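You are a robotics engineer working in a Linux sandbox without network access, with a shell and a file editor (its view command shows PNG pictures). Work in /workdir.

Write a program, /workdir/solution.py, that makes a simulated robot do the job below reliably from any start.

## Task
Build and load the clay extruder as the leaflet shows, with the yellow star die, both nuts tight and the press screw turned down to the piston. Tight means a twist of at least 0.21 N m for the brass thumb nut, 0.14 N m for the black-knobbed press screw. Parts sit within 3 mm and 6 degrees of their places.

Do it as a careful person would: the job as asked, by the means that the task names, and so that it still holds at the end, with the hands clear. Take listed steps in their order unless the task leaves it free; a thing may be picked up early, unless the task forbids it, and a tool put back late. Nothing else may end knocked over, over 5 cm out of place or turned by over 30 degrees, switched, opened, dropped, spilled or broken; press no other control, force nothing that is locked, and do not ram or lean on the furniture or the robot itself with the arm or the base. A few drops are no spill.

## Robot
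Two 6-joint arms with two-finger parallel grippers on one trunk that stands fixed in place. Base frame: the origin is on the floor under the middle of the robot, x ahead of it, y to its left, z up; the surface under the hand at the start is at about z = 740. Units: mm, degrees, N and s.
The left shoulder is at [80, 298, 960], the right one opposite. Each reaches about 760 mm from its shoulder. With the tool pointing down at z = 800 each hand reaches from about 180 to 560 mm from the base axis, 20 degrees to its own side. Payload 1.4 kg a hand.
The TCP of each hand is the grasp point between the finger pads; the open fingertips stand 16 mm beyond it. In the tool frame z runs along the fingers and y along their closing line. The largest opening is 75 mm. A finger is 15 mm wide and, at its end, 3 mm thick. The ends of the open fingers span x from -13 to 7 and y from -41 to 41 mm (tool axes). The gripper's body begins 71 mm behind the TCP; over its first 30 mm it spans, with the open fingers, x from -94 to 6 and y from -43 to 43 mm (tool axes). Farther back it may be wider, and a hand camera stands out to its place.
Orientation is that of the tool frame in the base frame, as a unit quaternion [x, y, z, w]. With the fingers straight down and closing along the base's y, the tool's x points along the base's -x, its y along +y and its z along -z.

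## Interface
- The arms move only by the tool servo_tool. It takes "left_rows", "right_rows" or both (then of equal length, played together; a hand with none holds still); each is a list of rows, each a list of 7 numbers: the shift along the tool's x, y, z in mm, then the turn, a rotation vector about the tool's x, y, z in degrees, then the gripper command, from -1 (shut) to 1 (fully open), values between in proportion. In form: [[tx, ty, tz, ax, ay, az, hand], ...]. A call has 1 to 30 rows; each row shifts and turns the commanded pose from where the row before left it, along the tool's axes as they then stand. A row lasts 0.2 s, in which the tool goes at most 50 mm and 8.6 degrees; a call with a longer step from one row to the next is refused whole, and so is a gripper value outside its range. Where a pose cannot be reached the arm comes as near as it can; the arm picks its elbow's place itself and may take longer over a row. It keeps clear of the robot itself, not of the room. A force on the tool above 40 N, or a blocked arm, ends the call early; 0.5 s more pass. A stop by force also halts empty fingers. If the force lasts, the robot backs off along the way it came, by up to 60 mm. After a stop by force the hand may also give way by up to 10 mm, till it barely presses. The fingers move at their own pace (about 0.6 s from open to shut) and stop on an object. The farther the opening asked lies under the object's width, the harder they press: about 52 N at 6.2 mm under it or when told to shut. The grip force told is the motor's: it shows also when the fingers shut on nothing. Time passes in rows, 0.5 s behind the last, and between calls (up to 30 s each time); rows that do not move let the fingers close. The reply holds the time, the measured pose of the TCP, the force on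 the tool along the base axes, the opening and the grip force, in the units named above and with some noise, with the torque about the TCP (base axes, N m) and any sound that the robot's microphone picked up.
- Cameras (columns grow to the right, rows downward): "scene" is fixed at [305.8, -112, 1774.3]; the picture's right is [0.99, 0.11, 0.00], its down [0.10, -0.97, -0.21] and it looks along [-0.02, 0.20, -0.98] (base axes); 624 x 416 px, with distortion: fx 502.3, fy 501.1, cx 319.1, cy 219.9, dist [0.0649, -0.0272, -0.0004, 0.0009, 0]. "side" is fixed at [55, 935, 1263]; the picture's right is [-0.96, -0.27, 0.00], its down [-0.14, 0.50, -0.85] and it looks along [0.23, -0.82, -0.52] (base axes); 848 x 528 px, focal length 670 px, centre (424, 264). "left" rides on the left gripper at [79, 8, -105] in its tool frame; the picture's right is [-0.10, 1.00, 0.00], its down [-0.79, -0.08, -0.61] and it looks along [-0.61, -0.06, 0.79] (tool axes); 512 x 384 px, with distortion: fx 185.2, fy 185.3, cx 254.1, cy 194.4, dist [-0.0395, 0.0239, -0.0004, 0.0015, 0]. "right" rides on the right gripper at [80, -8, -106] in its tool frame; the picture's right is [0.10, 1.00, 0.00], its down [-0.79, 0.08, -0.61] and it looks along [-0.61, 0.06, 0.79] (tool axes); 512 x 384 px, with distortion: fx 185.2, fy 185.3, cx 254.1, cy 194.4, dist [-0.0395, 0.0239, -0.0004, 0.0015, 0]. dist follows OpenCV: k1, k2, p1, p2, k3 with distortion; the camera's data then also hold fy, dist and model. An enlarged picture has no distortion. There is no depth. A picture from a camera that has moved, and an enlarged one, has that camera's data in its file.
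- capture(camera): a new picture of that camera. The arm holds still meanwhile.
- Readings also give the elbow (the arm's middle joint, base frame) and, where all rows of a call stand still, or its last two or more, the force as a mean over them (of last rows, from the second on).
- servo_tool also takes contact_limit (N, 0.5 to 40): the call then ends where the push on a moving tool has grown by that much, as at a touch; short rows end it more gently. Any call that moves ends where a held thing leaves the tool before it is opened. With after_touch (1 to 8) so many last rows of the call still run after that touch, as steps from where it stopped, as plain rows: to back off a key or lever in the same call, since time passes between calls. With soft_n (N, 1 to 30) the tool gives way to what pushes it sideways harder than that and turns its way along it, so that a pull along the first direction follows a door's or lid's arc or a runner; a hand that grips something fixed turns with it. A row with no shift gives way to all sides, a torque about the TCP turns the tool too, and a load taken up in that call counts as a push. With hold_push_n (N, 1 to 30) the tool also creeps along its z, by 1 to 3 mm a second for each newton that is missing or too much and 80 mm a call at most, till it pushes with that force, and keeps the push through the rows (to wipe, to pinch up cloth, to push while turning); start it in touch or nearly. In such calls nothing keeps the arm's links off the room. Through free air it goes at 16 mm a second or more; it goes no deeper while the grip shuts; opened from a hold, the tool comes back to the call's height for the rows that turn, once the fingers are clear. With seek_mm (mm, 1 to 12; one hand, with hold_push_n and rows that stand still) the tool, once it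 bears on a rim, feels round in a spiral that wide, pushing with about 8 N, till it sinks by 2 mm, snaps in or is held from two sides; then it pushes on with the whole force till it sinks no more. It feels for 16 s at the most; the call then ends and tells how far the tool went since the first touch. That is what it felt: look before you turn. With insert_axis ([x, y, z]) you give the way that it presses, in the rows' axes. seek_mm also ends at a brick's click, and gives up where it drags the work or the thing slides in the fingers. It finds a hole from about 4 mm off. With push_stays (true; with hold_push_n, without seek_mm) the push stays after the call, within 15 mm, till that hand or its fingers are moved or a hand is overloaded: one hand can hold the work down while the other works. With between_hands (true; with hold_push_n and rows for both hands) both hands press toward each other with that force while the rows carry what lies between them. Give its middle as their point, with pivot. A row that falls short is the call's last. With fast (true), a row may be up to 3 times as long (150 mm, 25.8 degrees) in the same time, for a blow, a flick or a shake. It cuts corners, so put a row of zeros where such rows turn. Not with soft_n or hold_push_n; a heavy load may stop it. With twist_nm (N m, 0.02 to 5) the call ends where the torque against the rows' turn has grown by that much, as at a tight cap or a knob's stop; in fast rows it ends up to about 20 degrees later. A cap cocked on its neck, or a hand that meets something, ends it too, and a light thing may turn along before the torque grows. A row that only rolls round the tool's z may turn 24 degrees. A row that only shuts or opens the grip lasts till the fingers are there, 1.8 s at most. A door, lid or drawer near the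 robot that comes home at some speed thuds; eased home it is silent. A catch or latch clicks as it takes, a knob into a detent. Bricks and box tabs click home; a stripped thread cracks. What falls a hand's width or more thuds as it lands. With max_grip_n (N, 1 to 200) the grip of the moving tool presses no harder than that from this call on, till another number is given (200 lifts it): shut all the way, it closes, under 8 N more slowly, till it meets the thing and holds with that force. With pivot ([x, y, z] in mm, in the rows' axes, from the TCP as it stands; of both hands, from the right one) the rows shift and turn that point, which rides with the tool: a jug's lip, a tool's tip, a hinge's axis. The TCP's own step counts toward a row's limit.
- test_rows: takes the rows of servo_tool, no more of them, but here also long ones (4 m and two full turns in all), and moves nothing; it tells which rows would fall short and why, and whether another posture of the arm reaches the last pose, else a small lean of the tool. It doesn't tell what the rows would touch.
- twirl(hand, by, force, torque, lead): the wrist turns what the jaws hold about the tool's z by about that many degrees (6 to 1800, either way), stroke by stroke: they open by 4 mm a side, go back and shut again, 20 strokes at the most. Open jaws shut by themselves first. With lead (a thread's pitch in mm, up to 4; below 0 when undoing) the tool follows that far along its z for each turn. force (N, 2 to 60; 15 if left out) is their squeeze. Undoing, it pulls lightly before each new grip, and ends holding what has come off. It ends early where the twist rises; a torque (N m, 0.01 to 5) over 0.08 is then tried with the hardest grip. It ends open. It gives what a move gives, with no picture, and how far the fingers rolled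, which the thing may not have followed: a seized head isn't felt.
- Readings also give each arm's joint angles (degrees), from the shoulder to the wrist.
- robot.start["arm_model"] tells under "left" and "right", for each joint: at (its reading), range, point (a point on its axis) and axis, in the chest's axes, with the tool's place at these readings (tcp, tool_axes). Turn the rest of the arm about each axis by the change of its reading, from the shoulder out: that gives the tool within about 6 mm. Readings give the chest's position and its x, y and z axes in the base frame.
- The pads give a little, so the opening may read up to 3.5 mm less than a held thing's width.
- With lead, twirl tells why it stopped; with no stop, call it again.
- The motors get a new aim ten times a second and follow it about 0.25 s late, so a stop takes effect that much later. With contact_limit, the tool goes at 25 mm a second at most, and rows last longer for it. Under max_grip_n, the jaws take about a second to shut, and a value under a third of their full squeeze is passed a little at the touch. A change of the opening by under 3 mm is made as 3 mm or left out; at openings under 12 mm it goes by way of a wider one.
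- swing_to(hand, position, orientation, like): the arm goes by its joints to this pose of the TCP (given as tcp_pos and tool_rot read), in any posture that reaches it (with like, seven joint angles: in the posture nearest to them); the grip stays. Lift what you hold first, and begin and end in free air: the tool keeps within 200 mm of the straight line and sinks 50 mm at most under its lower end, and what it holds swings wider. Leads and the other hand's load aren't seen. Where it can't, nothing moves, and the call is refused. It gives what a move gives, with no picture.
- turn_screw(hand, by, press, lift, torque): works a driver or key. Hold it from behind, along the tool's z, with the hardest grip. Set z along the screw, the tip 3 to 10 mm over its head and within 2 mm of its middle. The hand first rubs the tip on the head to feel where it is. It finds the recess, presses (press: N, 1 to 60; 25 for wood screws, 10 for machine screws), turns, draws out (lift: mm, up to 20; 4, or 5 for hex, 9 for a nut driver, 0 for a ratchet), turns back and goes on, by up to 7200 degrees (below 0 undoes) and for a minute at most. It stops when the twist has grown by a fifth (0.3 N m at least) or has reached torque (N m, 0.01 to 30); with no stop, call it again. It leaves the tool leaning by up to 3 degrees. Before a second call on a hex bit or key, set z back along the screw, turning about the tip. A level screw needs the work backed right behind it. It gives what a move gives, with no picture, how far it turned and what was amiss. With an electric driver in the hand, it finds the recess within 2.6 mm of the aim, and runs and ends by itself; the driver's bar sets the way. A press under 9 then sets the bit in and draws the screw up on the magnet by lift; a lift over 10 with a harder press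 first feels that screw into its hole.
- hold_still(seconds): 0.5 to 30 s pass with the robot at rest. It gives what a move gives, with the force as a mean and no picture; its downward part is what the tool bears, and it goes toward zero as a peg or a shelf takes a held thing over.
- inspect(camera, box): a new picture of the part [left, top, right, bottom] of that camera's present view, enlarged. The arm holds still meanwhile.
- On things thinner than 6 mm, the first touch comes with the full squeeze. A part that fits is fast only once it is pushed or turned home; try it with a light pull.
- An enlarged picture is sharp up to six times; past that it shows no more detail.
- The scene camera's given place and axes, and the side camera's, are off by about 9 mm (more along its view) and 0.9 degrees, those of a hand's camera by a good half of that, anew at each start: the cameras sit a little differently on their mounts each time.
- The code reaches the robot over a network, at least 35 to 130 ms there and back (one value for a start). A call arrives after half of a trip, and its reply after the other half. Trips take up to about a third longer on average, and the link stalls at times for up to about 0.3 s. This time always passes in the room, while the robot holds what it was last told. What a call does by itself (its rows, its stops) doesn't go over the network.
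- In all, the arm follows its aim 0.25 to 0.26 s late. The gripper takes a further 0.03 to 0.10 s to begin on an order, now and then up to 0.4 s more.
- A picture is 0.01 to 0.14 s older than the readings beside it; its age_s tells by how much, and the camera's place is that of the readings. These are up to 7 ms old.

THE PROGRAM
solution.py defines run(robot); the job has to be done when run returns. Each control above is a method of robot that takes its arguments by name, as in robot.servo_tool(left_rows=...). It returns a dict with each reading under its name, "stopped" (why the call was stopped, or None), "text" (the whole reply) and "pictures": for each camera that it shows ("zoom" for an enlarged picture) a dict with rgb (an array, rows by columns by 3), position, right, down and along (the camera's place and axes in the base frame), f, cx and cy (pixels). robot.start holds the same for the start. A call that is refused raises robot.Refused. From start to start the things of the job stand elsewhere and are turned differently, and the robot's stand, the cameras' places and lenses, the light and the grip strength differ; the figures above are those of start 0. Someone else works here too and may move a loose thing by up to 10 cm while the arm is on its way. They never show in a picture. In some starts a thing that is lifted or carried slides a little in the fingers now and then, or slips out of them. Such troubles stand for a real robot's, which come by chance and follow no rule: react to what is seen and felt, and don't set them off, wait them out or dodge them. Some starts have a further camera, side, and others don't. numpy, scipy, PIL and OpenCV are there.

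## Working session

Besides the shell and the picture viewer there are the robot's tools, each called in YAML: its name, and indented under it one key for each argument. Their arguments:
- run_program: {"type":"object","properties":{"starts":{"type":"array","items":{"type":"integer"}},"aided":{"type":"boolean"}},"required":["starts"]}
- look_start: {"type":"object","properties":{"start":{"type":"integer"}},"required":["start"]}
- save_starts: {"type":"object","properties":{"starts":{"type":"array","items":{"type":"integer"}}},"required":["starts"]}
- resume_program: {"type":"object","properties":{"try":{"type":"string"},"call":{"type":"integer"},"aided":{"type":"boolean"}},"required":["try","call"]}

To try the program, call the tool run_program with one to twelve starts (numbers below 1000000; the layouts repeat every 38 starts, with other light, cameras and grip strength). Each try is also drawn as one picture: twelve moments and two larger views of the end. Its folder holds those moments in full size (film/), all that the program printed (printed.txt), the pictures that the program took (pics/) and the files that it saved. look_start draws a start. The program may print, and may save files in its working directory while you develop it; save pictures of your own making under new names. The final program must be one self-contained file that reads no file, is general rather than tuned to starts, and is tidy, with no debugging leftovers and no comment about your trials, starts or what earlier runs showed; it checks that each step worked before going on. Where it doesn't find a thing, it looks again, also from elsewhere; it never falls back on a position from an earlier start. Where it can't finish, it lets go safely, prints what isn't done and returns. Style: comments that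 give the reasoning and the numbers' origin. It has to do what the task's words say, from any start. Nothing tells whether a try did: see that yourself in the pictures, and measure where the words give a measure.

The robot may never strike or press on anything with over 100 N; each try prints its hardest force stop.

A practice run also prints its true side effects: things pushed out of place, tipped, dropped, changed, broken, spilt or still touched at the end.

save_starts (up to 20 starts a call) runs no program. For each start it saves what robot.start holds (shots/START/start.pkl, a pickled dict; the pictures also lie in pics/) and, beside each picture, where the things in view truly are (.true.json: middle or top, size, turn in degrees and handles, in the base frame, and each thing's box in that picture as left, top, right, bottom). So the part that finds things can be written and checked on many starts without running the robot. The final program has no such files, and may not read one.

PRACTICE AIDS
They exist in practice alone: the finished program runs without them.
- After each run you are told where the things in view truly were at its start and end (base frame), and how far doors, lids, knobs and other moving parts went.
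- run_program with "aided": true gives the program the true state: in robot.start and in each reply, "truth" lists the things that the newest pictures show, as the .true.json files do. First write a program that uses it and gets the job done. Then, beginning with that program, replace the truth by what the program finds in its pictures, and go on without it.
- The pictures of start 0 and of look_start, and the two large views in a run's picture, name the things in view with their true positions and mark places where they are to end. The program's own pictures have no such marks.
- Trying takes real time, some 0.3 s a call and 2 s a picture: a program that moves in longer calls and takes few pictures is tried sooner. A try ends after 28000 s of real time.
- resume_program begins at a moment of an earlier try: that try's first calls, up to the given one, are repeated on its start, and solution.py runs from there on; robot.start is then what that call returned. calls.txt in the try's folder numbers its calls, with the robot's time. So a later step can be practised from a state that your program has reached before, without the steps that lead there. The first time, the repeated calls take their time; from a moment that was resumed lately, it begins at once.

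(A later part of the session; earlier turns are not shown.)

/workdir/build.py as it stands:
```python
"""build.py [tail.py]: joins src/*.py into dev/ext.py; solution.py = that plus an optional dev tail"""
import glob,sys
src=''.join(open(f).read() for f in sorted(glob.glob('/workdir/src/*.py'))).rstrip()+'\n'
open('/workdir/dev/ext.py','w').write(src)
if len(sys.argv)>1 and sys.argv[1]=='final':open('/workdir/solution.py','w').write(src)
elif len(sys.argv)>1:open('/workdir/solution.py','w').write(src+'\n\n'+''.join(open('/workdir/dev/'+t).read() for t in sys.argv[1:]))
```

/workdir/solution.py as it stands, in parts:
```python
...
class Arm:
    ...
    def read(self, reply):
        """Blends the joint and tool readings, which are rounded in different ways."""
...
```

```bash
cd /workdir && cat src/40_arm.py src/45_hand.py
```

```text
# ------------------------------------------------------------------- the arms

# The links' lengths and the joints' ranges are those of robot.start["arm_model"].
SHOULDERS = {"left": shift(60, 300, 960), "right": shift(60, -300, 960)}
UPPER, FORE, WRIST, HAND = 264, (245, 0, 60), 74, (-44, 0, -166.3)
LOWEST = np.array([-140, -88, -66, -178, -88, -118.])   # the elbow is straight at -76
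HIGHEST = np.array([140, 118, 85, -2, 88, 118.])
DOWN = Ry(180)


def links(q):
    """The frames of the six joints and of the tool, from the shoulder's frame."""
    frames = [Rz(q[0])]
    for step in (shift(20) @ Ry(q[1]), shift(z=UPPER) @ Ry(q[2]), shift(*FORE) @ Ry(q[3]),
                 shift(z=-WRIST) @ Rx(q[4]), Rz(q[5]), shift(*HAND) @ DOWN):
        frames.append(frames[-1] @ step)
    return np.array(frames)


def joint_axes(frames):
    return frames[np.arange(6), :3, [2, 1, 1, 1, 0, 2]]


def jacobian_at(frames, T):
    """The twist of T, in its own axes, for a degree of each joint."""
    axes = joint_axes(frames)
    sweep = np.radians(np.cross(axes, T[:3, 3] - frames[:6, :3, 3]))
    return np.c_[sweep @ T[:3, :3], axes @ T[:3, :3]].T


def joints_for(T):
    """The joint angles for a tool pose or a stack of them; not a number beyond reach."""
    axes = T[..., :3, :3] @ DOWN[:3, :3]
    wrist = T[..., :3, 3] - axes @ HAND
    swing = np.arctan2(wrist[..., 1], wrist[..., 0])
    c, s = np.cos(swing)[..., None], np.sin(swing)[..., None]
    out, side = c * axes[..., 0, :] + s * axes[..., 1, :], c * axes[..., 1, :] - s * axes[..., 0, :]
    pitch = np.arctan2(out[..., 2], axes[..., 2, 2])
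    x = norm(wrist[..., :2]) - 20 + WRIST * np.sin(pitch)
    z = wrist[..., 2] + WRIST * np.cos(pitch)
    fore = norm(FORE)
    cosine = (x * x + z * z - UPPER ** 2 - fore ** 2) / (2 * UPPER * fore)
    bend = np.arccos(np.where(abs(cosine) < 1, cosine, np.nan))
    shoulder = np.arctan2(x, z) - np.arctan2(fore * np.sin(bend), UPPER + fore * cosine)
    elbow = bend - np.arctan2(FORE[0], FORE[2])
    return np.degrees(np.stack([swing, shoulder, elbow, pitch - shoulder - elbow,
                                -np.arcsin(np.clip(side[..., 2], -1, 1)),
                                np.arctan2(side[..., 0], side[..., 1])], -1))


def room(q):
    """How far the joints are from the nearest end of their ranges; negative beyond reach."""
    return np.nan_to_num(np.minimum(q - LOWEST, HIGHEST - q).min(-1), nan=-99)


def weight_torques(frames):
    """The torques (N m) of the links' weight, from rough masses (kg) of an arm of this size."""
    at, axes = frames[:, :3, 3], joint_axes(frames)
    masses = np.array([1.3, 1, .45, .4, .35, .6])
    places = np.array([(at[1] + at[2]) / 2, (at[2] + at[3]) / 2, at[3], at[4],
                       *apply(frames[6], [(-44, 0, -130), (-35, 0, -75)])])
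    borne = np.array([2, 3, 3, 4, 5, 6]) > np.arange(6)[:, None]
    moments = (borne * masses) @ places - (borne @ masses)[:, None] * at[:6]
    return (np.cross(moments, [0, 0, -9.81e-3]) * axes).sum(1)


class Calibration:
    """Where an arm truly is for given readings.

    Five groups of six numbers explain the difference to about 0.3 mm: the joints'
    zero errors, their sag per N m of weight, their flex per degree that they trail
    the command, and twists of the shoulder and of the camera on its mount.
    """
    USUAL = np.r_[np.zeros(6), 0, .04, 0, .3, .7, 0, .35, .06, .04, .06, .22, .15, np.zeros(12)]
    SIGMA = np.r_[np.full(6, 2.5), .01, .03, .03, .25, .4, .1, .12, .05, .05, .08, .1, .1,
                  15, 15, 15, 1.2, 1.2, 1.2, 6, 6, 8, .6, .6, .6]
    REST = spread(.35, .08)     # what the model leaves unexplained at the camera

    def __init__(self, shoulder, mount):
        self.given_shoulder, self.given_mount = shoulder, mount
        self.values, self.cov = self.USUAL.copy(), np.diag(self.SIGMA ** 2)
        self.records = []
        self.update()

    def update(self):
        self.zero, self.sag, self.flex, at_shoulder, at_mount = self.values.reshape(5, 6)
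        self.shoulder = self.given_shoulder @ twist(at_shoulder)
        self.mount = self.given_mount @ twist(at_mount)

    def error(self, q, trail):
        return self.zero + self.sag * weight_torques(links(q)) + self.flex * trail

    def frames(self, q, trail):
        return self.shoulder @ links(q + self.error(q, trail))

    def camera(self, q, trail):
        """The camera's pose, and its twist for a unit of each value."""
        frames = self.frames(q, trail)
        camera = frames[6] @ self.mount
        joints = jacobian_at(frames, camera)
        return camera, np.hstack([joints, joints * weight_torques(links(q)), joints * trail,
                                  adjoint(inv(camera) @ self.shoulder), np.eye(6)])

    def learn(self, q, trail, camera, information):
        """Adds a measured camera pose and solves again, distrusting those that disagree."""
        information = information @ np.linalg.inv(np.eye(6) + self.REST @ information)
        self.records = self.records[:12] + self.records[12:][-40:] + [(q, trail, camera, information)]
        for attempt in range(3 if len(self.records) < 12 else 1):
            total = np.diag(self.SIGMA ** -2.)
            pull = total @ (self.USUAL - self.values)
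            for q, trail, camera, information in self.records:
                model, slopes = self.camera(q, trail)
                miss = untwist(inv(model) @ camera)
                settled = attempt > 0 or len(self.records) >= 12
                weight = 1 / (1 + settled * (miss @ information @ miss) / 30)
                total += weight * slopes.T @ information @ slopes
                pull += weight * slopes.T @ information @ miss
            self.cov = np.linalg.inv(total)
            self.values = self.values + self.cov @ pull
            self.update()


class Arm:
    """One arm, steered by its joint readings so that the true tool gets where it should."""

    # How far (degrees) friction leaves each joint behind its command, as measured in free air.
    FRICTION = np.array([.2, .65, .45, .5, .45, .45])

    def __init__(self, robot, name):
        self.robot, self.name = robot, name
        self.read(robot.start)
        self.command, self.opening, self.held = self.q.copy(), 75., None
        read_tool = SHOULDERS[name] @ links(self.q)[6]
        mount = inv(read_tool) @ camera_place(robot.start["pictures"][name])
        self.model = Calibration(SHOULDERS[name], mount)
        self.lag = np.array([-self.FRICTION, self.FRICTION])    # after a move down, and up
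        self.seen_at, self.residue = self.q, np.zeros(6)

    def read(self, reply):
        """Blends the joint and tool readings, which are rounded in different ways."""
        self.reply = {key[len(self.name) + 1:]: v for key, v in reply.items() if key.startswith(self.name)}
        j, side = self.reply["joint angles"], 1 if self.name == "left" else -1
        q = np.array([-side * j[0], j[1], j[3] - 90, j[4] - 90, side * (j[5] - 90), side * j[6]])
        frames = SHOULDERS[self.name] @ links(q)
        tool = pose(Rotation.from_quat(self.reply["tool_rot"]).as_matrix(), self.reply["tcp_pos"])
        noise = np.repeat([.1, .06], 3)
        slopes = jacobian_at(frames, frames[6]) / noise[:, None]
        miss = untwist(inv(frames[6]) @ tool) / noise
        self.q = q + np.linalg.solve(slopes.T @ slopes + np.eye(6) / .04 ** 2, slopes.T @ miss)

    @property
    def width(self):
        return self.reply["grip_width"]

    @property
    def trail(self):
        return np.clip(self.q - self.command, -3, 3)

    def correction(self, q):
        """What the last picture showed beyond the model; it holds near that posture only."""
        return twist(self.residue * np.exp(-(norm(q - self.seen_at) / 25) ** 2))

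    @property
    def tool(self):
        return self.model.frames(self.q, self.trail)[6] @ self.correction(self.q)

    def rough_joints(self, T):
        return joints_for(inv(self.model.shoulder) @ T) - self.model.zero

    def joints(self, T):
        """The readings at which the true tool is at T."""
        q = self.rough_joints(T)
        if room(q) < -5:
            raise Setback("a pose is out of reach")
        true = joints_for(inv(self.model.shoulder) @ T @ inv(self.correction(q)))
        q = true - self.model.error(q, self.trail)
        if room(q) < -5:
            raise Setback("a pose is out of reach")
        return q

    def send(self, commands, **options):
        """Plays one row for each set of joint commands."""
        grip = float(np.clip(self.opening / 37.5 - 1, -1, 1))
        for first in range(0, len(commands), 30):
            batch = commands[first:first + 30]
            tools = [links(q)[6] for q in (self.command, *batch)]
            rows = [[*map(float, untwist(inv(a) @ b)), grip] for a, b in zip(tools, tools[1:])]
            reply = self.robot.servo_tool(**{self.name + "_rows": rows}, **options)
            self.read(reply)
            self.command = np.array(batch[-1])
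            if reply["stopped"]:
                self.command = self.q.copy()
                raise Setback(f"the {self.name} arm was stopped: {reply['stopped']}")

    def lead(self, step):
        """How far the command must lead the joints for this step.

        Every move comes with a tremor of some tenths of a degree. A joint that is to
        stay is commanded to the middle of its friction band, where that can't shift it.
        """
        share = np.clip(step / .3, -1, 1) * np.where(abs(step) > 1, 1, .85)
        return self.lag.mean(0) + share * (self.lag[1] - self.lag[0]) / 2

    def follow(self, waypoints, pace=35):
        """Goes through the waypoints (readings) at a pace in mm a row, eased in and out."""
        steps = np.diff([self.q, *waypoints], axis=0)
        path = [self.command] + [q + self.lead(step) for q, step in zip(waypoints, steps)]
        fine = np.vstack([np.linspace(a, b, int(abs(b - a).max() / 2) + 1, endpoint=False)
                          for a, b in zip(path, path[1:])] + [path[-1]])
        tools = [links(q)[6] for q in fine]
        moves = np.array([untwist(inv(a) @ b) for a, b in zip(tools, tools[1:])])
        effort = np.maximum(norm(moves[:, :3]) / pace, norm(moves[:, 3:]) / np.clip(pace / 2, 3, 7))
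        done = np.r_[0, np.cumsum(effort + 1e-9)]
        n = int(np.ceil(done[-1] + min(2, 2 * done[-1])))
        speed = np.minimum(np.minimum(np.arange(n), np.arange(n)[::-1]) + 1, 3)
        at = np.cumsum(speed) / speed.sum() * done[-1]
        self.send(np.transpose([np.interp(at, done, column) for column in fine.T]))

    def go(self, goal, pace=35):
        """One move through free air, from which the joints' present friction is learnt."""
        step = goal - self.q
        self.follow([goal], pace)
        short = np.clip(goal - self.q, -1, 1)
        far = abs(step) > 1
        self.lag += short * np.where(far, np.where([step < 0, step > 0], .55, .15), .25)
        band = np.clip((self.lag[1] - self.lag[0]) / 2, .4 * self.FRICTION, 2 * self.FRICTION)
        self.lag = np.clip(self.lag.mean(0), -2, 2) + [-band, band]

    def settle(self, T, within=1., point=np.eye(4), tries=8, height=2.):
        """Corrects until the point (a pose in the tool's frame) is where T puts it,
        within so much to the sides and in height, and the tool's turn within a degree."""
        scale = 1 / np.array([within, within, height, 1.2, 1.2, 1.2])
        for attempt in range(tries + 1):
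            here = self.tool @ point
            turned = untwist(T @ inv(self.tool))[3:]
            miss = np.r_[(T @ point - here)[:3, 3], turned] * scale
            if norm(miss) < 1 or attempt == tries:
                break
            goal = self.joints(T)
            if norm(miss / scale) < 6:
                frames = self.model.frames(self.q, self.trail)
                slopes = jacobian_at(frames, pose(at=here[:3, 3])) * scale[:, None]
                goal = self.q + fewest_steps(slopes, miss)
            self.go(goal, pace=12)
        return norm(miss) < 1

    def grip(self, opening, **options):
        self.opening = opening
        self.send([self.command], **options)

    def look(self, hiders, *regions, wide=False):
        """Pictures of the regions (points, or None for all), with the camera's place refined."""
        camera = self.tool @ self.model.mount
        model, slopes = self.model.camera(self.q, self.trail)
        doubt = slopes @ self.model.cov @ slopes.T + self.model.REST
        views = [zoom(self.robot, self.name, r if r is None else apply(inv(camera), r)) for r in regions]
        fingers = Thing(finger_shape(round(self.width)), self.tool)
        sight = Sight(views, model, 3 * doubt, [*hiders, fingers])
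        found = sight.find_camera(wide)
        sight.anchored = found.score > .4 and found.count > 30
        if sight.anchored:
            gained = np.linalg.inv(found.cov) - np.linalg.inv(sight.doubt)
            self.model.learn(self.q, self.trail, found.pose, gained)
            sight.camera, sight.doubt = found.pose, found.cov
        self.seen_at = self.q
        self.residue = untwist(inv(self.model.frames(self.q, self.trail)[6])
                               @ sight.camera @ inv(self.model.mount))
        fingers.place = self.tool
        return sight


def fewest_steps(slopes, miss):
    """Joint steps that remove most of a miss. Each joint that moves stops a little
    off (the sigmas below, in degrees), so only those worth that risk take part."""
    risk = norm(slopes.T * np.array([.08, .2, .25, .2, .12, .15])[:, None]) ** 2
    best, least = np.zeros(6), np.inf
    for subset in range(1, 64):
        used = np.array([subset >> j & 1 for j in range(6)], bool)
        A = slopes[:, used]
        step = np.linalg.solve(A.T @ A + np.diag(risk[used]), A.T @ miss)
        cost = norm(miss - A @ step) ** 2 + risk[used] @ (1 + step ** 2)
        if cost < least and abs(step).min() > .06:
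            best, least = np.zeros(6), cost
            best[used] = step
    return best


class Setback(Exception):
    """A step did not go as planned; the job looks again and tries anew."""


# ------------------------------------------------------------ the hand's bulk

# A finger is a wedge, measured in pictures (tool axes): at each z, its back edge's x and its thickness.
FINGER_Z = (-67, -60, -52, -48, -38, -20, 1, 15.7)
FINGER_BACK = (-97, -97, -97, -80, -60, -40, -20, -6.5)
FINGER_THICK = (25, 25, 22, 21, 17.5, 11, 7, 3)
FINGER_FRONT = 6.3


@lru_cache
def finger_shape(width):
    """Both fingers as stacks of boxes, a little too large, for what they hide."""
    boxes = []
    for z0, z1 in ((-60, -40), (-40, -20), (-20, -2), (-2, 8), (8, 17.5)):
        back, thick = np.interp(z0, FINGER_Z, FINGER_BACK) - 1, np.interp(z0, FINGER_Z, FINGER_THICK) + 2
        front = FINGER_FRONT + 1.5
        boxes += [Box((front - back) / 2, thick / 2, z0, z1, (front + back) / 2, y * (width + thick - 2) / 2)
                  for y in (-1, 1)]
    return Shape(*boxes)


def ball_grid(xs, ys, zs, radius):
    points = np.array(np.meshgrid(xs, ys, zs)).reshape(3, -1).T
    return np.c_[points, np.full(len(points), radius)]


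@lru_cache
def hand_balls(width):
    """The hand as balls (x, y, z, radius) in the tool's frame; the fingers' are mere points."""
    balls = []
    for z in np.linspace(FINGER_Z[0], FINGER_Z[-1], 21):
        back, thick = np.interp(z, FINGER_Z, FINGER_BACK), np.interp(z, FINGER_Z, FINGER_THICK)
        xs = np.linspace(back, FINGER_FRONT, int((FINGER_FRONT - back) / 6) + 2)
        for side in (-1, 1):
            balls.append(ball_grid(xs, side * (width / 2 + thick), z, 0))
            balls.append(ball_grid(xs[[0, -1]], side * (width / 2 + thick * np.array([0, .33, .67])), z, 0))
            balls.append(ball_grid(xs[1:-1:2], side * width / 2, z, 0))
    balls += [ball_grid(np.linspace(-87, 1, 10), np.linspace(-35, 35, 8), (-68, -78), 8),   # body
              ball_grid(-44, 0, np.linspace(-95, -185, 7), 31),                             # motor
              ball_grid(-80, (-12, 12), (-90, -105), 14),                                   # its plug
              ball_grid(np.linspace(-10, 75, 10), (-4, 4), -121, 8),                        # stalk
              ball_grid(88, (-8, 8), -116, 20)]                                             # camera
    return np.vstack(balls)


def arm_balls(frames, width):
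    """The hand, the wrist's motors and the forearm as balls, for the arm's true frames."""
    hand = hand_balls(round(width))
    wrist = [apply(frames[4], (68, 0, 0)), *np.linspace(frames[2, :3, 3], frames[3, :3, 3], 5),
             frames[4, :3, 3]]
    return np.vstack([np.c_[apply(frames[6], hand[:, :3]), hand[:, 3]], np.c_[wrist, np.full(7, 45)]])


def clearance(balls, things, enough=30):
    """The least gap between the balls and the things, counted up to enough."""
    points, radii = balls[:, :3], balls[:, 3]
    least = enough
    for thing in things:
        corners = apply(thing.place, thing.shape.corners)
        outside = np.maximum(corners.min(0) - points, points - corners.max(0))
        near = np.maximum(np.maximum(outside[:, 0], outside[:, 1]), outside[:, 2]) - radii < least
        if near.any():
            least = min(least, (thing.distance(points[near]) - radii[near]).min())
    return least
```

```bash
cd /workdir && cat src/50_parts.py src/60_plan.py src/70_scene.py
```

```text
# ------------------------------------------------------------------ the parts

class Kind:
    """A kind of part: its shape, which has its origin in the middle of its foot, and how to grip it.

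    The fingers close along y, on the given width. Their tips reach down to one of
    the heights in tips, which leave the part's lower end free for what it goes into.
    """

    def __init__(self, name, shape, width, tips, alike=24, squeeze=200, offsets=(0,)):
        self.name, self.shape, self.width, self.squeeze = name, shape, width, squeeze
        self.round = alike == 24
        self.turns = np.array([Rz(360 / alike * k) for k in range(alike)])
        grips, costs = [], []
        for tilt in np.arange(-120, 121, 7.5):
            # The pad's middle is 10 beyond the TCP; a tilt lets a corner of the tip dip lower.
            corner = np.radians(min(abs(tilt), 45))
            dip = (FINGER_Z[-1] - 10) * np.cos(corner) + FINGER_FRONT * np.sin(corner)
            for rank, tip in enumerate(tips):
                for x in offsets:
                    grips.append(shift(x, 0, tip + dip) @ Ry(-tilt) @ DOWN @ shift(z=-10))
                    costs.append(((tilt - 5) / 30) ** 2 + rank + abs(x) / 20)
        self.grips, self.grip_costs = np.array(grips), np.array(costs)
        self.rests = [np.eye(4)]

    def squared(self, place):
        """The same place, but a tipped round part is turned about its axis till its y is level."""
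        if self.round and lean(place) > 8:
            return place @ Rz(np.degrees(np.arctan2(-place[2, 1], -place[2, 0])))
        return place


TILE = Kind("white tile", tile_shape(), 50, (4,), alike=4)
HOLDER = Kind("die holder", holder_shape(), 58, (2.2,), alike=2, offsets=range(-44, 21, 4))
DIE = Kind("yellow star die", die_shape(), 46, (5,))
BARREL = Kind("barrel", barrel_shape(), 55, (35, 44))
SLUG = Kind("clay slug", puck_shape(19, 40, 2.5, 3), 38, (24,), squeeze=6)   # clay dents from 7 N on
PISTON = Kind("piston", puck_shape(19.5, 24, 1.4, 2), 39, (12.5,))
SPACER = Kind("spacer", spacer_shape(), 15.6, (48, 57))
YOKE = Kind("yoke", yoke_shape(), 36, (2,), alike=2, offsets=(0, -20, 20))
NUT = Kind("thumb nut", nut_shape(), 29, (3.5,))
SCREW = Kind("press screw", screw_shape(), 43, (57,))

# The leaflet's steps. The heights follow from the parts' sizes: where a part's foot
# meets what it goes into or onto, where it is let go, and where it ends.
Step = namedtuple("Step", "kind spot entry release seat")
STEPS = (Step(TILE, shift(), 12, 10, 10),
         Step(HOLDER, Rz(90), ROD_TOP, 42, 42),
         Step(DIE, shift(), 54, 50, 50),
         Step(BARREL, shift(), 63, 54, 54),
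         Step(SLUG, shift(), 114, 92.5, 63),
         Step(PISTON, shift(), 114, 103, 103),
         *(Step(SPACER, shift(y=y), ROD_TOP, 54, 54) for y in RODS),
         Step(YOKE, Rz(90), ROD_TOP, 128, 128),
         *(Step(NUT, shift(y=y), ROD_TOP, 149, 138) for y in RODS),
         Step(SCREW, shift(), 143, 141, 127))


class Part(Thing):
    def __init__(self, kind, place):
        super().__init__(kind.shape, place)
        self.kind = kind


# ------------------------------------------------------------------- planning

HOVER = 45      # the hand waits this far above a grip, which leaves the fingertips above any part


def gap(arm, q, things, width=None, held=None, enough=30):
    """The room round the arm, and the thing in its hand (tool's frame), at these readings."""
    frames = arm.model.shoulder @ links(q + arm.model.zero)
    balls = arm_balls(frames, arm.width if width is None else width)
    if held:
        skin = apply(frames[6] @ held.place, held.shape.skin)
        balls = np.vstack([balls, np.c_[skin, np.zeros(len(skin))]])
    return clearance(balls, things, enough)


def strain(q):
    """A cost for postures near the joints' ends, with a stretched elbow or a bent wrist."""
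    cost = (np.maximum(15 - room(q), 0) / 6) ** 2 + (q[..., 4] / 45) ** 2 + (q[..., 5] / 120) ** 2
    return np.where(room(q) > 4, cost + (np.minimum(q[..., 2] + 30, 0) / 20) ** 2, np.inf)


class Site:
    """All ways in which one arm can hold a part at a place and lift it straight up by rise.

    Costs start as those of the posture alone; the slow test for room is added
    only for the grips that come into question.
    """

    def __init__(self, arm, kind, place, rise, things, free=False):
        self.arm, self.kind, self.place, self.rise, self.things = arm, kind, place, rise, things
        self.width = kind.width + (3 if free else 7)
        self.tools = (place @ kind.turns)[None] @ kind.grips[:, None]
        self.low, self.high = (arm.rough_joints(shift(z=z) @ self.tools) for z in (0, rise))
        self.costs = (strain(self.low) + strain(self.high)) / 2
        if not free:   # on the table, the hand's back or its camera would strike it beyond 50 degrees
            self.costs[self.tools[..., 2, 2] > -np.cos(np.radians(60))] = np.inf
        self.tested = np.zeros(self.costs.shape, bool)

    def test(self, grip, k):
        low, high, width = self.low[grip, k], self.high[grip, k], self.width
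        least = 10
        if gap(self.arm, low, [GROUND], width) < 1:
            least = 0
        for share in np.linspace(0, 1, 2 + int(self.rise / 35)):
            if least > 1:
                q = self.arm.rough_joints(shift(z=share * self.rise) @ self.tools[grip, k])
                least = min(least, gap(self.arm, q, self.things, width, enough=10))
        self.costs[grip, k] += ((10 - least) / 4) ** 2 if least > 1 else np.inf
        self.tested[grip, k] = True


Leg = namedtuple("Leg", "cost arm grip start end")


def best_leg(start, end, limit=np.inf):
    """The cheapest grip that serves at both sites, or None if none costs less than the limit."""
    while True:
        totals = start.kind.grip_costs + start.costs.min(1) + end.costs.min(1)
        grip = totals.argmin()
        if totals[grip] >= limit:
            return None
        ends = [(site, site.costs[grip].argmin()) for site in (start, end)]
        untested = [(site, k) for site, k in ends if not site.tested[grip, k]]
        if not untested:
            return Leg(totals[grip], start.arm, grip, *(site.tools[grip, k] for site, k in ends))
        untested[0][0].test(grip, untested[0][1])


def free_path(arm, goal, things, held=None, margin=20):
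    """Waypoints to the goal that keep the margin, or near the ends what room the ends have."""
    ends = np.array([arm.q, goal])
    gaps = np.array([gap(arm, q, things, held=held) for q in ends])

    def clear(a, b):
        line = np.linspace(a, b, int(abs(b - a).max() / 1.5) + 2)
        for q in line[np.random.default_rng(0).permutation(len(line))]:
            needed = min(margin, (gaps - 2 + .7 * abs(q - ends).max(1)).min())
            if gap(arm, q, things, held=held, enough=margin) < needed:
                return False
        return True

    if clear(*ends):
        return [goal]
    # Leaning the upper arm back and raising the forearm takes the hand up and in.
    lifts = [size * np.array(way) for size in (0, 4, 8, 13, 20, 30, 45)
             for way in ((0, -1, 0, 1, 0, 0), (0, -1, 1, 0, 0, 0), (0, -.3, -.7, 1, 0, 0), (0, -1, 0, 0, 0, 0))][3:]
    vias = [[q + lift for lift in lifts if room(q + lift) > 1 and clear(q, q + lift)] for q in ends]
    pairs = [(a, b) for a in vias[0] for b in vias[1]]
    for a, b in sorted(pairs, key=lambda pair: norm(pair - ends).sum()):
        if clear(a, b):
            return [a, b, goal]
    raise Setback("no free way was found")


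# ------------------------------------------------------------ the scene camera

def top_view(view, camera, height, low, high, step):
    """The picture redrawn on a level plane; rows run along x and columns along y."""
    x, y = np.meshgrid(np.arange(low[0], high[0], step), np.arange(low[1], high[1], step), indexing="ij")
    pixels = view.project(apply(inv(camera), np.stack([x, y, 0 * x + height], -1)))
    return view.sample(view.rgb, pixels), view.shows(pixels)


def find_bench(robot):
    """The scene camera's pose and the robot's base frame, both in the stand's frame."""
    view = zoom(robot, "scene")
    given = camera_place(robot.start["pictures"]["scene"])
    height = 740 - TABLE    # the task gives the table's height
    image, _ = top_view(view, given, height, (100, -700), (900, 700), 4)
    hue, saturation, _ = cv2.split(cv2.cvtColor(image, cv2.COLOR_RGB2HSV))
    wood = ((hue > 6) & (hue < 23) & (saturation > 45)).astype(np.uint8)
    wood = cv2.morphologyEx(wood, cv2.MORPH_OPEN, np.ones((7, 7)))
    outlines = cv2.findContours(wood, cv2.RETR_EXTERNAL, cv2.CHAIN_APPROX_SIMPLE)[0]
    if not outlines:
        raise Setback("the board is not in view")
    corners = cv2.boxPoints(cv2.minAreaRect(max(outlines, key=cv2.contourArea)))[:, ::-1] * 4 + (100, -700)
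    across = min(corners[1] - corners[0], corners[2] - corners[1], key=norm)
    fits = []
    for flip in (0, 180):
        stand = shift(*corners.mean(0), height) @ Rz(np.degrees(np.arctan2(*across[::-1])) + flip) @ shift(45)
        sight = Sight([view], inv(stand) @ given, spread(9, .9), [])    # the task's figures
        fits.append((sight.find(BENCH.shape, np.eye(4), spread(8, 12, 5, .1, .1, 1), wide=True), stand))
    found, stand = max(fits, key=lambda pair: pair[0].score)
    if found.score < .35:
        raise Setback("the stand is not in view")
    base = inv(found.pose) @ inv(stand)
    level = shift(*base[:2, 3], -height) @ Rz(heading(base))
    middle = apply(inv(base), (0, 0, 0))
    return base @ given, shift(*-apply(level, middle)[:2]) @ level
```

```bash
cd /workdir && cat src/80_job.py
```

```text
# -------------------------------------------------------------------- the job

class Job:
    def __init__(self, robot):
        self.robot = robot
        self.arms = [Arm(robot, name) for name in SHOULDERS]
        self.fixtures = [Thing(PLATFORM), Thing(Shape(Box(400, 900, 700, 905, x=600)))]
        self.loose, self.built = [], []

    def things(self, but=None):
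        return [t for t in (*self.fixtures, *self.loose, *self.built) if t is not but]

    def travel(self, arm, goal, margin=20):
        path = free_path(arm, goal, [GROUND, *self.things()], arm.held, margin)
        if len(path) == 1:
            arm.go(goal, pace=28 if arm.held else 42)
        else:
            arm.follow(path, pace=28 if arm.held else 42)

    def park(self, arm):
        """Swings the arm out to its side, clear of the other arm and of the scene camera's view."""
        goal = np.array([85 if arm.name == "left" else -85, -5, 12, -14, 0, 0])
        if abs(goal - arm.q).max() > 5:
            self.travel(arm, goal)

    def only(self, arm):
        for other in self.arms:
            if other is not arm:
                self.park(other)

    def find_bench(self):
        for arm in sorted(self.arms, key=lambda arm: -abs(arm.tool[1, 3])):
            self.park(arm)
        self.scene_camera, self.base = find_bench(self.robot)
        self.fixtures = [BENCH, Thing(PLATFORM, self.base)]
        for arm in self.arms:
            arm.model.given_shoulder = self.base @ SHOULDERS[arm.name]
            arm.model.update()

    def calibrate(self, arm):
        """Looks at the stand from postures that tell most about the arm's errors."""
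        self.only(arm)
        random = np.random.default_rng(1)
        toward = -inv(arm.model.shoulder)[:2, 3]
        bearing = np.degrees(np.arctan2(*-toward[::-1]))
        stand = Shape(Box(48, 85, 0, ROD_TOP)).corners
        postures = []
        for q in random.uniform((bearing - 35, -10, -35, -50, -30, -80), (bearing + 35, 70, 55, 15, 30, 80), (2500, 6)):
            q[3] -= q[1] + q[2]
            seen = apply(inv(arm.model.frames(q, 0)[6] @ arm.model.mount), stand)
            # The hand camera sees 54 degrees to the sides and 46 up; the fingers fill its lower part.
            if (room(q) > 10 and (abs(seen[:, 0]) < seen[:, 2]).all() and norm(seen.mean(0)) < 520
                    and (abs(seen[:, 1] + .25 * seen[:, 2]) < .6 * seen[:, 2]).all()):
                postures.append((q, gap(arm, q, [GROUND, *self.things()], enough=80), arm.model.camera(q, 0)[1]))
        for attempt in range(14):
            known = len(arm.model.records)
            if known >= 7:
                return
            margin = 35 if known else 75    # before the first picture the hand may be 40 mm off

            def worth(posture):
                q, room_left, slopes = posture
                gain = np.linalg.slogdet(arm.model.REST + slopes @ arm.model.cov @ slopes.T)[1]
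                return gain - abs(q - arm.q).max() / 50 - 100 * (room_left < margin)

            q = postures.pop(int(np.argmax([worth(p) for p in postures])))[0]
            self.travel(arm, q, margin=30 if known else 60)
            arm.look(self.things(), None, Shape(Box(75, 110, 0, ROD_TOP + 20)).corners, wide=known < 4)
        raise Setback(f"the {arm.name} camera does not find the stand")

    def route(self, part, step):
        """The first leg of the cheapest way to the seat: straight there, or to a free spot first."""
        kind, things = part.kind, self.things(part)
        starts = [Site(arm, kind, part.place, HOVER, things) for arm in self.arms]
        seat = step.spot @ shift(z=step.release)
        rise = max(ROD_TOP + 14 - step.release, 25)
        ends = [Site(arm, kind, seat, rise, things, free=True) for arm in self.arms]
        best, least = None, 40
        for start, end in zip(starts, ends):
            if leg := best_leg(start, end, least):
                best, least = (leg, None), leg.cost
        for place in self.free_spots(kind, things) if least > 12 else ():
            stops = [Site(arm, kind, place, HOVER, things) for arm in self.arms]
            for start, stop in zip(starts, stops):
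                for again, end in zip(stops, ends):
                    first = best_leg(start, stop, least - 9)
                    if first and (second := best_leg(again, end, least - 8 - first.cost)):
                        best, least = (first, place), first.cost + second.cost + 8
        if best is None:
            raise Setback(f"no grip takes the {kind.name} to its place")
        return best

    def free_spots(self, kind, things):
        """Places on the board, well clear of all else, where a part could be laid down."""
        for x in (-160, -120, -80, 0, 60):
            for y in range(-260, 261, 40):
                for rest in kind.rests[:1]:
                    for yaw in (0,) if kind.round and lean(rest) < 1 else range(0, 360 // min(len(kind.turns), 2), 45):
                        place = shift(x, y) @ Rz(yaw) @ rest
                        skin = apply(place, kind.shape.skin)
                        if (BOARD.distance(skin * (1, 1, 0) - (0, 0, 6)).max() < -5
                                and clearance(np.c_[skin, 0 * skin[:, 0]], things) > 18):
                            yield place

    def slide(self, arm, T, stride=25):
        """Takes the tool straight to T, in strides that each correct the one before."""
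        start = arm.tool
        n = int(np.ceil(norm((T - start)[:3, 3]) / stride))
        for k in range(1, n + 1):
            arm.go(arm.joints(shift(z=(start[2, 3] - T[2, 3]) * (1 - k / n)) @ T), pace=12)

    def look_at(self, arm, thing, margin=12):
        corners = thing.shape.corners
        corners = corners + margin * np.sign(corners - thing.shape.middle)
        return arm.look(self.things(), None, apply(thing.place, corners))

    def measure(self, arm, part):
        """Measures a loose part with the hand's camera."""
        sight = self.look_at(arm, part, 20)
        doubt = carried(spread(6, 6, 1, .5, .5, 6), inv(pose(part.place[:3, :3])))
        found = sight.find(part.shape, part.place, doubt, part, wide=True)
        if found.score < .4:
            raise Setback(f"the {part.kind.name} is not where it was")
        part.place = part.kind.squared(found.pose)

    def pick(self, part, leg):
        arm, kind = leg.arm, part.kind
        self.only(arm)
        arm.opening = min(75, kind.width + 24)
        self.travel(arm, arm.joints(shift(z=HOVER) @ leg.start))
        self.measure(arm, part)
        grips = part.place @ kind.turns @ kind.grips[leg.grip]
        tool = grips[norm((grips - leg.start)[:, :3, :3].reshape(-1, 9)).argmin()]
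        q, things = arm.joints(tool), self.things(part)
        arm.opening = max((min(75, kind.width + extra) for extra in (18, 14, 10, 7)),
                          key=lambda w: min(gap(arm, q, things, w), (w - kind.width) / 2))
        self.slide(arm, shift(z=HOVER - 15) @ tool)
        arm.settle(shift(z=HOVER - 15) @ tool, 2, height=5)
        self.slide(arm, shift(z=1) @ tool, 15)
        arm.settle(tool, 1.5, height=1.2)
        before = arm.tool
        arm.grip(0, max_grip_n=kind.squeeze)
        if abs(arm.width - kind.width + 1) > 4:
            arm.grip(75)
            raise Setback(f"the fingers missed the {kind.name}")
        self.loose.remove(part)
        arm.held, arm.held_doubt = part, spread(1.5, .6, 1.5, .7, 2, 1)
        part.place = inv(before) @ part.place
        part.place[1, 3] -= apply(part.place, apply(kind.grips[leg.grip], (0, 0, 10)) * (0, 0, 1))[1]
        self.slide(arm, shift(z=HOVER) @ tool, HOVER)

    def check_hand(self, arm):
        """Measures how the part sits in the fingers, since it may have slid or dropped."""
        part = arm.held
        if abs(arm.width - part.kind.width + 1) > 4:
            arm.held = None
            raise Setback(f"the {part.kind.name} slipped out of the fingers")
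        seen = Thing(part.shape, arm.tool @ part.place)
        corners = part.shape.corners + 8 * np.sign(part.shape.corners - part.shape.middle)
        sight = arm.look([*self.things(), seen], None, apply(seen.place, corners))
        tool = arm.tool
        sight = Sight(sight.views[1:], tool @ arm.model.mount, spread(.1, .03), sight.hiders)
        doubt = carried(arm.held_doubt, inv(part.place) @ shift(z=10))
        found = sight.find(part.shape, tool @ part.place, doubt, seen, wide=True)
        part.place = inv(tool) @ found.pose

    def aim(self, arm, planned, place):
        """The tool pose near the planned one that brings the held part to the place."""
        part = arm.held
        would = inv(place) @ planned @ part.place
        alike = 360 / len(part.kind.turns)
        yaw = heading(would) if part.kind.round else round(heading(would) / alike) * alike
        return place @ Rz(yaw) @ inv(part.place)

    def set_down(self, leg, place):
        arm, part = leg.arm, leg.arm.held
        self.travel(arm, arm.joints(shift(z=HOVER) @ leg.end))
        self.check_hand(arm)
        tool = self.aim(arm, leg.end, place)
        self.slide(arm, shift(z=4) @ tool)
        arm.follow([arm.joints(shift(z=-2) @ tool)], pace=4)
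        self.let_go(arm)
        part.place = place
        self.loose.append(part)
        self.slide(arm, shift(z=HOVER) @ tool)

    def let_go(self, arm, extra=8):
        part, arm.held = arm.held, None
        part.place = arm.tool @ part.place
        arm.grip(min(75, part.kind.width + extra))

    def insert(self, leg, step):
        arm, part = leg.arm, leg.arm.held
        top = max(ROD_TOP + 14, step.release + 25)

        def at(z, x=0, y=0):
            return self.aim(arm, leg.end, shift(x, y, z) @ step.spot)

        def foot():
            return (inv(step.spot) @ arm.tool @ part.place)[:3, 3]

        self.travel(arm, arm.joints(at(top)))
        self.check_hand(arm)
        arm.settle(at(top), 1.5, part.place, height=5)
        if top > step.entry + 20:
            self.slide(arm, at(step.entry + 10))
            self.check_hand(arm)
        depth = min(step.entry - step.release, 6)
        for attempt in range(12):
            x, y = .45 * np.sqrt(attempt) * np.array([np.cos(2.4 * attempt), np.sin(2.4 * attempt)])
            ok = arm.settle(at(step.entry + 4, x, y), .6, part.place)
            say('hover', ok, x, y, foot(), np.array(arm.reply['ft_force']))
            arm.follow([arm.joints(at(step.entry - depth - 2, x, y))], pace=3)
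            say('down', foot(), np.array(arm.reply['ft_force']))
            for rub in range(3):
                if foot()[2] < step.entry - .6 * depth:
                    break
                base = arm.joints(at(step.entry - depth - 4, x, y))
                slopes = np.linalg.inv(jacobian_at(arm.model.frames(arm.q, 0), pose(at=(arm.tool @ part.place)[:3, 3])))
                base = base + arm.lag.mean(0)
                r = 1.5 + rub
                arm.send([base + slopes @ (r * np.cos(a), r * np.sin(a), -2, 0, 0, 0) for a in np.arange(8) * np.pi / 3] + [base + slopes[:, 2] * -2])
                say('rub', foot(), np.array(arm.reply['ft_force']))
            if foot()[2] < step.entry - .6 * depth:
                break
        else:
            raise Setback(f"the {part.kind.name} does not go in")
        for z in np.linspace(foot()[2], step.release - 2, int((foot()[2] - step.release) / 20) + 2)[1:]:
            arm.follow([arm.joints(at(z))], pace=8)
            say('lower', z, foot(), np.array(arm.reply['ft_force']))
        if part.kind in (NUT, SCREW):
            return
        tool = arm.tool
        self.let_go(arm)
        self.built.append(part)
        part.place = shift(z=step.seat - part.place[2, 3]) @ part.place
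        self.slide(arm, shift(z=25) @ tool)
        found = self.look_at(arm, part).find(part.shape, part.place, spread(1, 1, 1.5, 1, 1, 1), part, wide=True)
        say('placed', part.kind.name, found.score, untwist(found.pose))
        self.slide(arm, shift(z=max(25, top - step.release - 20)) @ tool, 35)
```

```bash
cd /workdir && cat dev/t_common.py dev/t_aided.py dev/t_exp3.py dev/off.py dev/mont.py; ls runs; cat dev/resume.txt
```

```text
# ======================================================= dev helpers
import pickle, time, os, sys, json, traceback
cv2.setNumThreads(1)
np.set_printoptions(precision=2, suppress=True, linewidth=200)
class Counted:
    def __init__(s, robot, n=0): s.r = robot; s.start = robot.start; s.n = n; s.t = 0; s.last = robot.start; s.Refused = robot.Refused; s.truth = robot.start.get('truth')
    def __getattr__(s, k):
        f = getattr(s.r, k)
        def g(**a):
            out = f(**a); s.n += 1; s.t = out.get('time_s', s.t); s.last = out; s.truth = out.get('truth', s.truth)
            if 'sound' in out['text'].lower() or 'hear' in out['text'].lower(): say('SOUND', [l for l in out['text'].split('\n') if 'sound' in l.lower() or 'hear' in l.lower()])
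            return out
        return g
ROB = [None]
LOG = open('log.txt', 'w') if os.path.basename(os.getcwd())[:1].isdigit() else sys.stdout
def say(*a):
    r = ROB[0]
    print(f'[{r.n} {r.t:.0f}s]' if r else '', *[round(float(x), 2) if isinstance(x, float) else x for x in a], file=LOG, flush=True)
NFIT = [0]
_find = Sight.find
def overlay(sight, shape, T, but, text, guess=None):
    ims = []
    for v in sight.views:
        im = v.rgb[..., ::-1].copy()
        for X, col in ((guess, (255, 0, 255)), (T, (0, 255, 0))):
            if X is None: continue
            C = inv(sight.camera) @ X
            for u in v.project(apply(C, sight.visible(shape, C, but)[::1 if X is T else 3, :3])):
                if abs(u).max() < 5000: cv2.circle(im, tuple(np.round(u * 8).astype(int)), 7, col, -1, cv2.LINE_AA, 3)
        ims.append(im)
    im = np.hstack(ims[-2:]); cv2.putText(im, text, (4, 18), 0, .6, (0, 255, 255), 2)
    return im
SAVEFITS = [True]
def find_dbg(self, shape, guess, cov, but=None, wide=False):
    f = _find(self, shape, guess, cov, but, wide)
    if ROB[0] and SAVEFITS[0]:
        os.makedirs('fits', exist_ok=True); NFIT[0] += 1
        name = 'bench' if shape is BENCH.shape else next((k.name.split()[-1] for k in globals().values() if isinstance(k, Kind) and k.shape is shape), 'other')
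        cv2.imwrite(f'fits/{ROB[0].n:04d}_{NFIT[0]}_{name}.jpg', overlay(self, shape, f.pose, but, f'{ROB[0].n} {name} {f.score:.2f} n{f.count}', guess))
        if name != 'bench': pickle.dump(dict(n=ROB[0].n, nv=len(self.views), camera=self.camera, doubt=self.doubt, guess=guess, cov=cov, fit=tuple(f), name=name, views=[(cv2.imencode('.png', v.rgb)[1], v.f, v.centre) for v in self.views[-1:]]), open(f'fits/{ROB[0].n:04d}_{NFIT[0]}_{name}.pkl', 'wb'))
    return f
Sight.find = find_dbg
_learn = Calibration.learn
def learn_dbg(self, q, trail, camera, information):
    if ROB[0]: say('  cam miss', untwist(inv(self.camera(q, trail)[0] @ inv(self.mount)) @ camera @ inv(self.mount)))
    _learn(self, q, trail, camera, information)
Calibration.learn = learn_dbg
class Pk(pickle.Pickler):
    def persistent_id(s, o):
        if isinstance(o, Counted): return 'robot'
        if isinstance(o, (Kind, Shape, Thing)):
            for k, v in globals().items():
                if v is o: return k
                if isinstance(v, (Kind, Thing)) and v.shape is o: return k + '.shape'
        if isinstance(o, type) and globals().get(o.__name__) is o: return o.__name__
class Upk(pickle.Unpickler):
    def persistent_load(s, k): return ROB[0] if k == 'robot' else eval(k)
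def checkpoint(job, tag):
    with open(f'ck_{ROB[0].n}.pkl', 'wb') as f: Pk(f).dump((job, ROB[0].n, ROB[0].start))
    say('CHECKPOINT', tag)
def restore(robot):
    """resume: dev/resume.txt names the checkpoint file"""
    ROB[0] = Counted(robot)
    if robot.start.get('time_s', 1) == 0: return None
    job, n, start = Upk(open(open('/workdir/dev/resume.txt').read().strip(), 'rb')).load()
    ROB[0].n = n; ROB[0].start = start
    return job
NAMES = {'tile': TILE, 'holder': HOLDER, 'star': DIE, 'barrel': BARREL, 'slug': SLUG, 'piston': PISTON, 'spacer': SPACER, 'yoke': YOKE, 'nut': NUT, 'screw': SCREW}
def record_survey(job):
    robot = job.robot
    robot.capture(camera='scene'); truth = list({(t['name'], tuple(t['centre'])): t for t in (robot.truth or []) + robot.start.get('truth', [])}.values()); views = [zoom(robot, 'scene')]
    for y in (-400, -200, 0, 200, 400):
        for x in (-120, 100):
            views.append(zoom(robot, 'scene', apply(inv(job.scene_camera), Shape(Box(120, 110, -12, 40, x, y)).corners), 1))
    pickle.dump(dict(views=[(cv2.imencode('.png', v.rgb)[1], v.f, v.centre) for v in views], camera=job.scene_camera, base=job.base, truth=truth), open('survey.pkl', 'wb'))
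    return truth
def aided_parts(job, truth):
    S = np.mean([t['centre'] for t in truth if 'spacer' in t['name']], 0) - (55, 195, 37); job.S = S
    for t in truth:
        c = np.array(t['centre']) - S; kind = next((k for n, k in NAMES.items() if n in t['name']), None)
        if kind: job.loose.append(Part(kind, shift(*c) @ Rz(t['yaw']) @ Ry(t['tilt']) @ shift(z=-t['size'][2] / 2)))
        elif 'die' in t['name']: job.fixtures.append(Thing(DIE.shape, shift(*c[:2])))
        elif 'leaflet' in t['name']: job.fixtures.append(Thing(LEAFLET, shift(*c[:2], -12) @ Rz(t['yaw'] + 90) @ shift(-20) @ shift(-75) @ LEAFLET_LEAN)); say(t)
def tell(job, name):
    for t in job.robot.truth or []:
        if name in t['name']: say('TRUTH', t['name'], np.array(t['centre']) - job.S, t['yaw'], t.get('tilt'))
_ch = Job.check_hand
def ch(self, arm):
    b = arm.held.place.copy(); _ch(self, arm); say('  hand', arm.width, untwist(arm.held.place @ inv(b)), 'foot', (arm.held.place - b)[:3, 3])
Job.check_hand = ch
_me = Job.measure
def me(self, arm, part):
    b = part.place.copy(); _me(self, arm, part); say('  measure', part.kind.name, (part.place - b)[:3, 3], lean(part.place))
Job.measure = me
def run(robot):
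    job = restore(robot); robot = ROB[0]
    if job is None:
        job = Job(robot); job.find_bench(); aided_parts(job, record_survey(job))
        for arm in job.arms[::-1]: job.calibrate(arm)
        checkpoint(job, 'cal')
    try:
      for step in STEPS[len(job.built):]:
        while True:
            part = [p for p in job.loose if p.kind is step.kind][0]; t = time.process_time()
            leg, place = job.route(part, step)
            say('ROUTE', step.kind.name, leg.arm.name, leg.cost, untwist(step.kind.grips[leg.grip] @ DOWN), None if place is None else untwist(place), time.process_time() - t)
            job.pick(part, leg)
            if place is None: job.insert(leg, step); break
            job.set_down(leg, place)
        tell(job, step.kind.name.split()[-1]); checkpoint(job, step.kind.name)
        if step.kind is NUT: break
    except Exception: say(traceback.format_exc())
import sys;sys.path.insert(0,'/workdir/dev');sys.path.insert(0,'/workdir')
exec(open('/workdir/dev/ext.py').read());exec(open('/workdir/dev/t_common.py').read());exec(open('/workdir/dev/t_aided.py').read())
from mont import mont
def load(f): return Upk(open(f,'rb')).load()[0]
import sys,cv2,numpy as np
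def mont(ims,cols,w=None,out='/tmp/m.png'):
    ims=[cv2.imread(i) if isinstance(i,str) else i for i in ims]
    w=w or max(i.shape[1] for i in ims)
    ims=[cv2.resize(i,(w,int(i.shape[0]*w/i.shape[1])),interpolation=cv2.INTER_AREA) if i.shape[1]!=w else i for i in ims]
    h=max(i.shape[0] for i in ims)
    ims=[np.pad(i,((0,h-i.shape[0]),(0,0),(0,0))) for i in ims]
    while len(ims)%cols: ims.append(np.zeros_like(ims[0]))
    cv2.imwrite(out,np.vstack([np.hstack(ims[i:i+cols]) for i in range(0,len(ims),cols)]))
if __name__=='__main__':
    mont(sys.argv[3:],int(sys.argv[1]),int(sys.argv[2]) or None)
002_start0
003_start0
004_start0
005_start0
005_start12
005_start4
006_start0
007_start0
008_start4
009_start0
009_start5
010_start5
011_start5
012_start0
012_start2
013_start0
013_start2
014_start0
014_start2cat: dev/resume.txt: No such file or directory
```

View /workdir/start0/pics/000_scene.png

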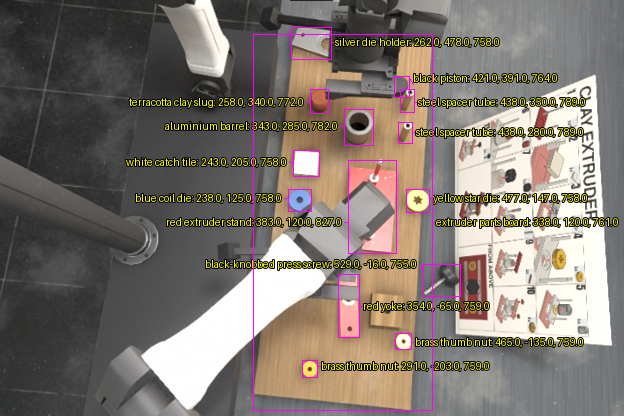

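```bash
cd /workdir && python3 build.py t_common.py t_aided.py t_exp3.py && python3 -c "import ast;ast.parse(open('solution.py').read())"
```

```text
(no output)
```

run_program:
  starts: [0,2]
  aided: true

```text
start 0: the program ran to its end; ended at 561 s after 462 calls; force stops 0; side effects: ex nut1 is still touched; picture: runs/015_start0/film.png
truly, at the start (base frame, mm): white catch tile middle [243.0, 205.0, 758.0], turned -90.0 degrees; silver die holder middle [262.0, 478.0, 758.0], turned 166.0 degrees; yellow star die middle [477.0, 147.0, 758.0], turned -162.0 degrees; aluminium barrel middle [343.0, 285.0, 782.0], turned -90.0 degrees; terracotta clay slug middle [258.0, 340.0, 772.0], turned -169.0 degrees; black piston middle [421.0, 391.0, 764.0], turned -174.0 degrees; steel spacer tube middle [438.0, 280.0, 789.0], turned -90.0 degrees; steel spacer tube middle [438.0, 350.0, 789.0], turned -90.0 degrees; red yoke middle [354.0, -65.0, 759.0], turned 97.0 degrees; brass thumb nut middle [291.0, -203.0, 759.0], turned 71.0 degrees; brass thumb nut middle [465.0, -135.0, 759.0], turned -75.0 degrees; black-knobbed press screw middle [529.0, -16.0, 755.0], turned -2.0 degrees; green strip die middle [238.0, -35.0, 758.0], turned -90.0 degrees; blue coil die middle [238.0, 125.0, 758.0], turned -90.0 degrees; extruder parts board middle [338.0, 120.0, 761.0], turned -90.0 degrees; red extruder stand middle [383.0, 120.0, 827.0], turned -90.0 degrees
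truly, at the end (base frame, mm): white catch tile middle [209.0, 465.0, 767.0], turned -37.0 degrees; silver die holder middle [383.0, 97.0, 758.0], turned 91.0 degrees; yellow star die middle [383.0, 104.0, 768.0], turned 157.0 degrees; aluminium barrel middle [383.0, 101.0, 795.0], turned -168.0 degrees; terracotta clay slug middle [383.0, 100.0, 795.0], turned 148.0 degrees; black piston middle [383.0, 97.0, 826.0], turned 105.0 degrees; steel spacer tube middle [379.0, 247.0, 759.0], turned 170.0 degrees; steel spacer tube middle [395.0, 10.0, 768.0], turned -165.0 degrees; red yoke middle [425.0, 146.0, 769.0], turned 119.0 degrees; brass thumb nut middle [383.0, 176.0, 907.0], turned 120.0 degrees; brass thumb nut middle [465.0, -135.0, 759.0], turned -75.0 degrees; black-knobbed press screw middle [529.0, -16.0, 755.0], turned -2.0 degrees; extruder parts board middle [338.0, 120.0, 761.0], turned -90.0 degrees; blue coil die middle [238.0, 125.0, 758.0], turned -90.0 degrees; extruder leaflet middle [656.0, 104.0, 873.0], turned -87.0 degrees; green strip die middle [238.0, -35.0, 758.0], turned -90.0 degrees

start 2: the program ran to its end; ended at 280 s after 204 calls; force stops 0; side effects: ex tile is still touched; picture: runs/015_start2/film.png
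truly, at the start (base frame, mm): white catch tile middle [326.0, 220.0, 758.0], turned -178.0 degrees; silver die holder middle [318.0, 410.0, 758.0], turned 109.0 degrees; yellow star die middle [338.0, 45.0, 758.0], turned -90.0 degrees; aluminium barrel middle [443.0, 285.0, 782.0], turned -90.0 degrees; terracotta clay slug middle [572.0, 452.0, 772.0], turned 71.0 degrees; black piston middle [418.0, 406.0, 764.0], turned -176.0 degrees; steel spacer tube middle [538.0, 280.0, 789.0], turned -90.0 degrees; steel spacer tube middle [538.0, 350.0, 789.0], turned -90.0 degrees; red yoke middle [409.0, -56.0, 759.0], turned -77.0 degrees; brass thumb nut middle [309.0, -259.0, 759.0], turned -141.0 degrees; brass thumb nut middle [303.0, -125.0, 759.0], turned 165.0 degrees; black-knobbed press screw middle [493.0, -118.0, 767.0], turned 98.0 degrees; green strip die middle [338.0, -35.0, 758.0], turned -90.0 degrees; blue coil die middle [338.0, 125.0, 758.0], turned -90.0 degrees; extruder parts board middle [438.0, 120.0, 761.0], turned -90.0 degrees; red extruder stand middle [483.0, 120.0, 827.0], turned -90.0 degrees
truly, at the end (base frame, mm): white catch tile middle [489.0, 119.0, 771.0], turned 180.0 degrees; silver die holder middle [318.0, 410.0, 758.0], turned 109.0 degrees; yellow star die middle [338.0, 45.0, 758.0], turned -90.0 degrees; aluminium barrel middle [443.0, 285.0, 782.0], turned -90.0 degrees; terracotta clay slug middle [572.0, 452.0, 772.0], turned 70.0 degrees; black piston middle [418.0, 406.0, 764.0], turned -176.0 degrees; steel spacer tube middle [538.0, 280.0, 789.0], turned -90.0 degrees; steel spacer tube middle [538.0, 350.0, 789.0], turned -90.0 degrees; red yoke middle [409.0, -56.0, 759.0], turned -77.0 degrees; brass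 thumb nut middle [309.0, -259.0, 759.0], turned -141.0 degrees; brass thumb nut middle [303.0, -125.0, 759.0], turned 165.0 degrees; black-knobbed press screw middle [488.0, -118.0, 767.0], turned 144.0 degrees; red extruder stand middle [483.0, 120.0, 827.0], turned -90.0 degrees; extruder parts board middle [438.0, 120.0, 761.0], turned -90.0 degrees; blue coil die middle [338.0, 125.0, 758.0], turned -90.0 degrees; green strip die middle [338.0, -35.0, 758.0], turned -90.0 degrees
```

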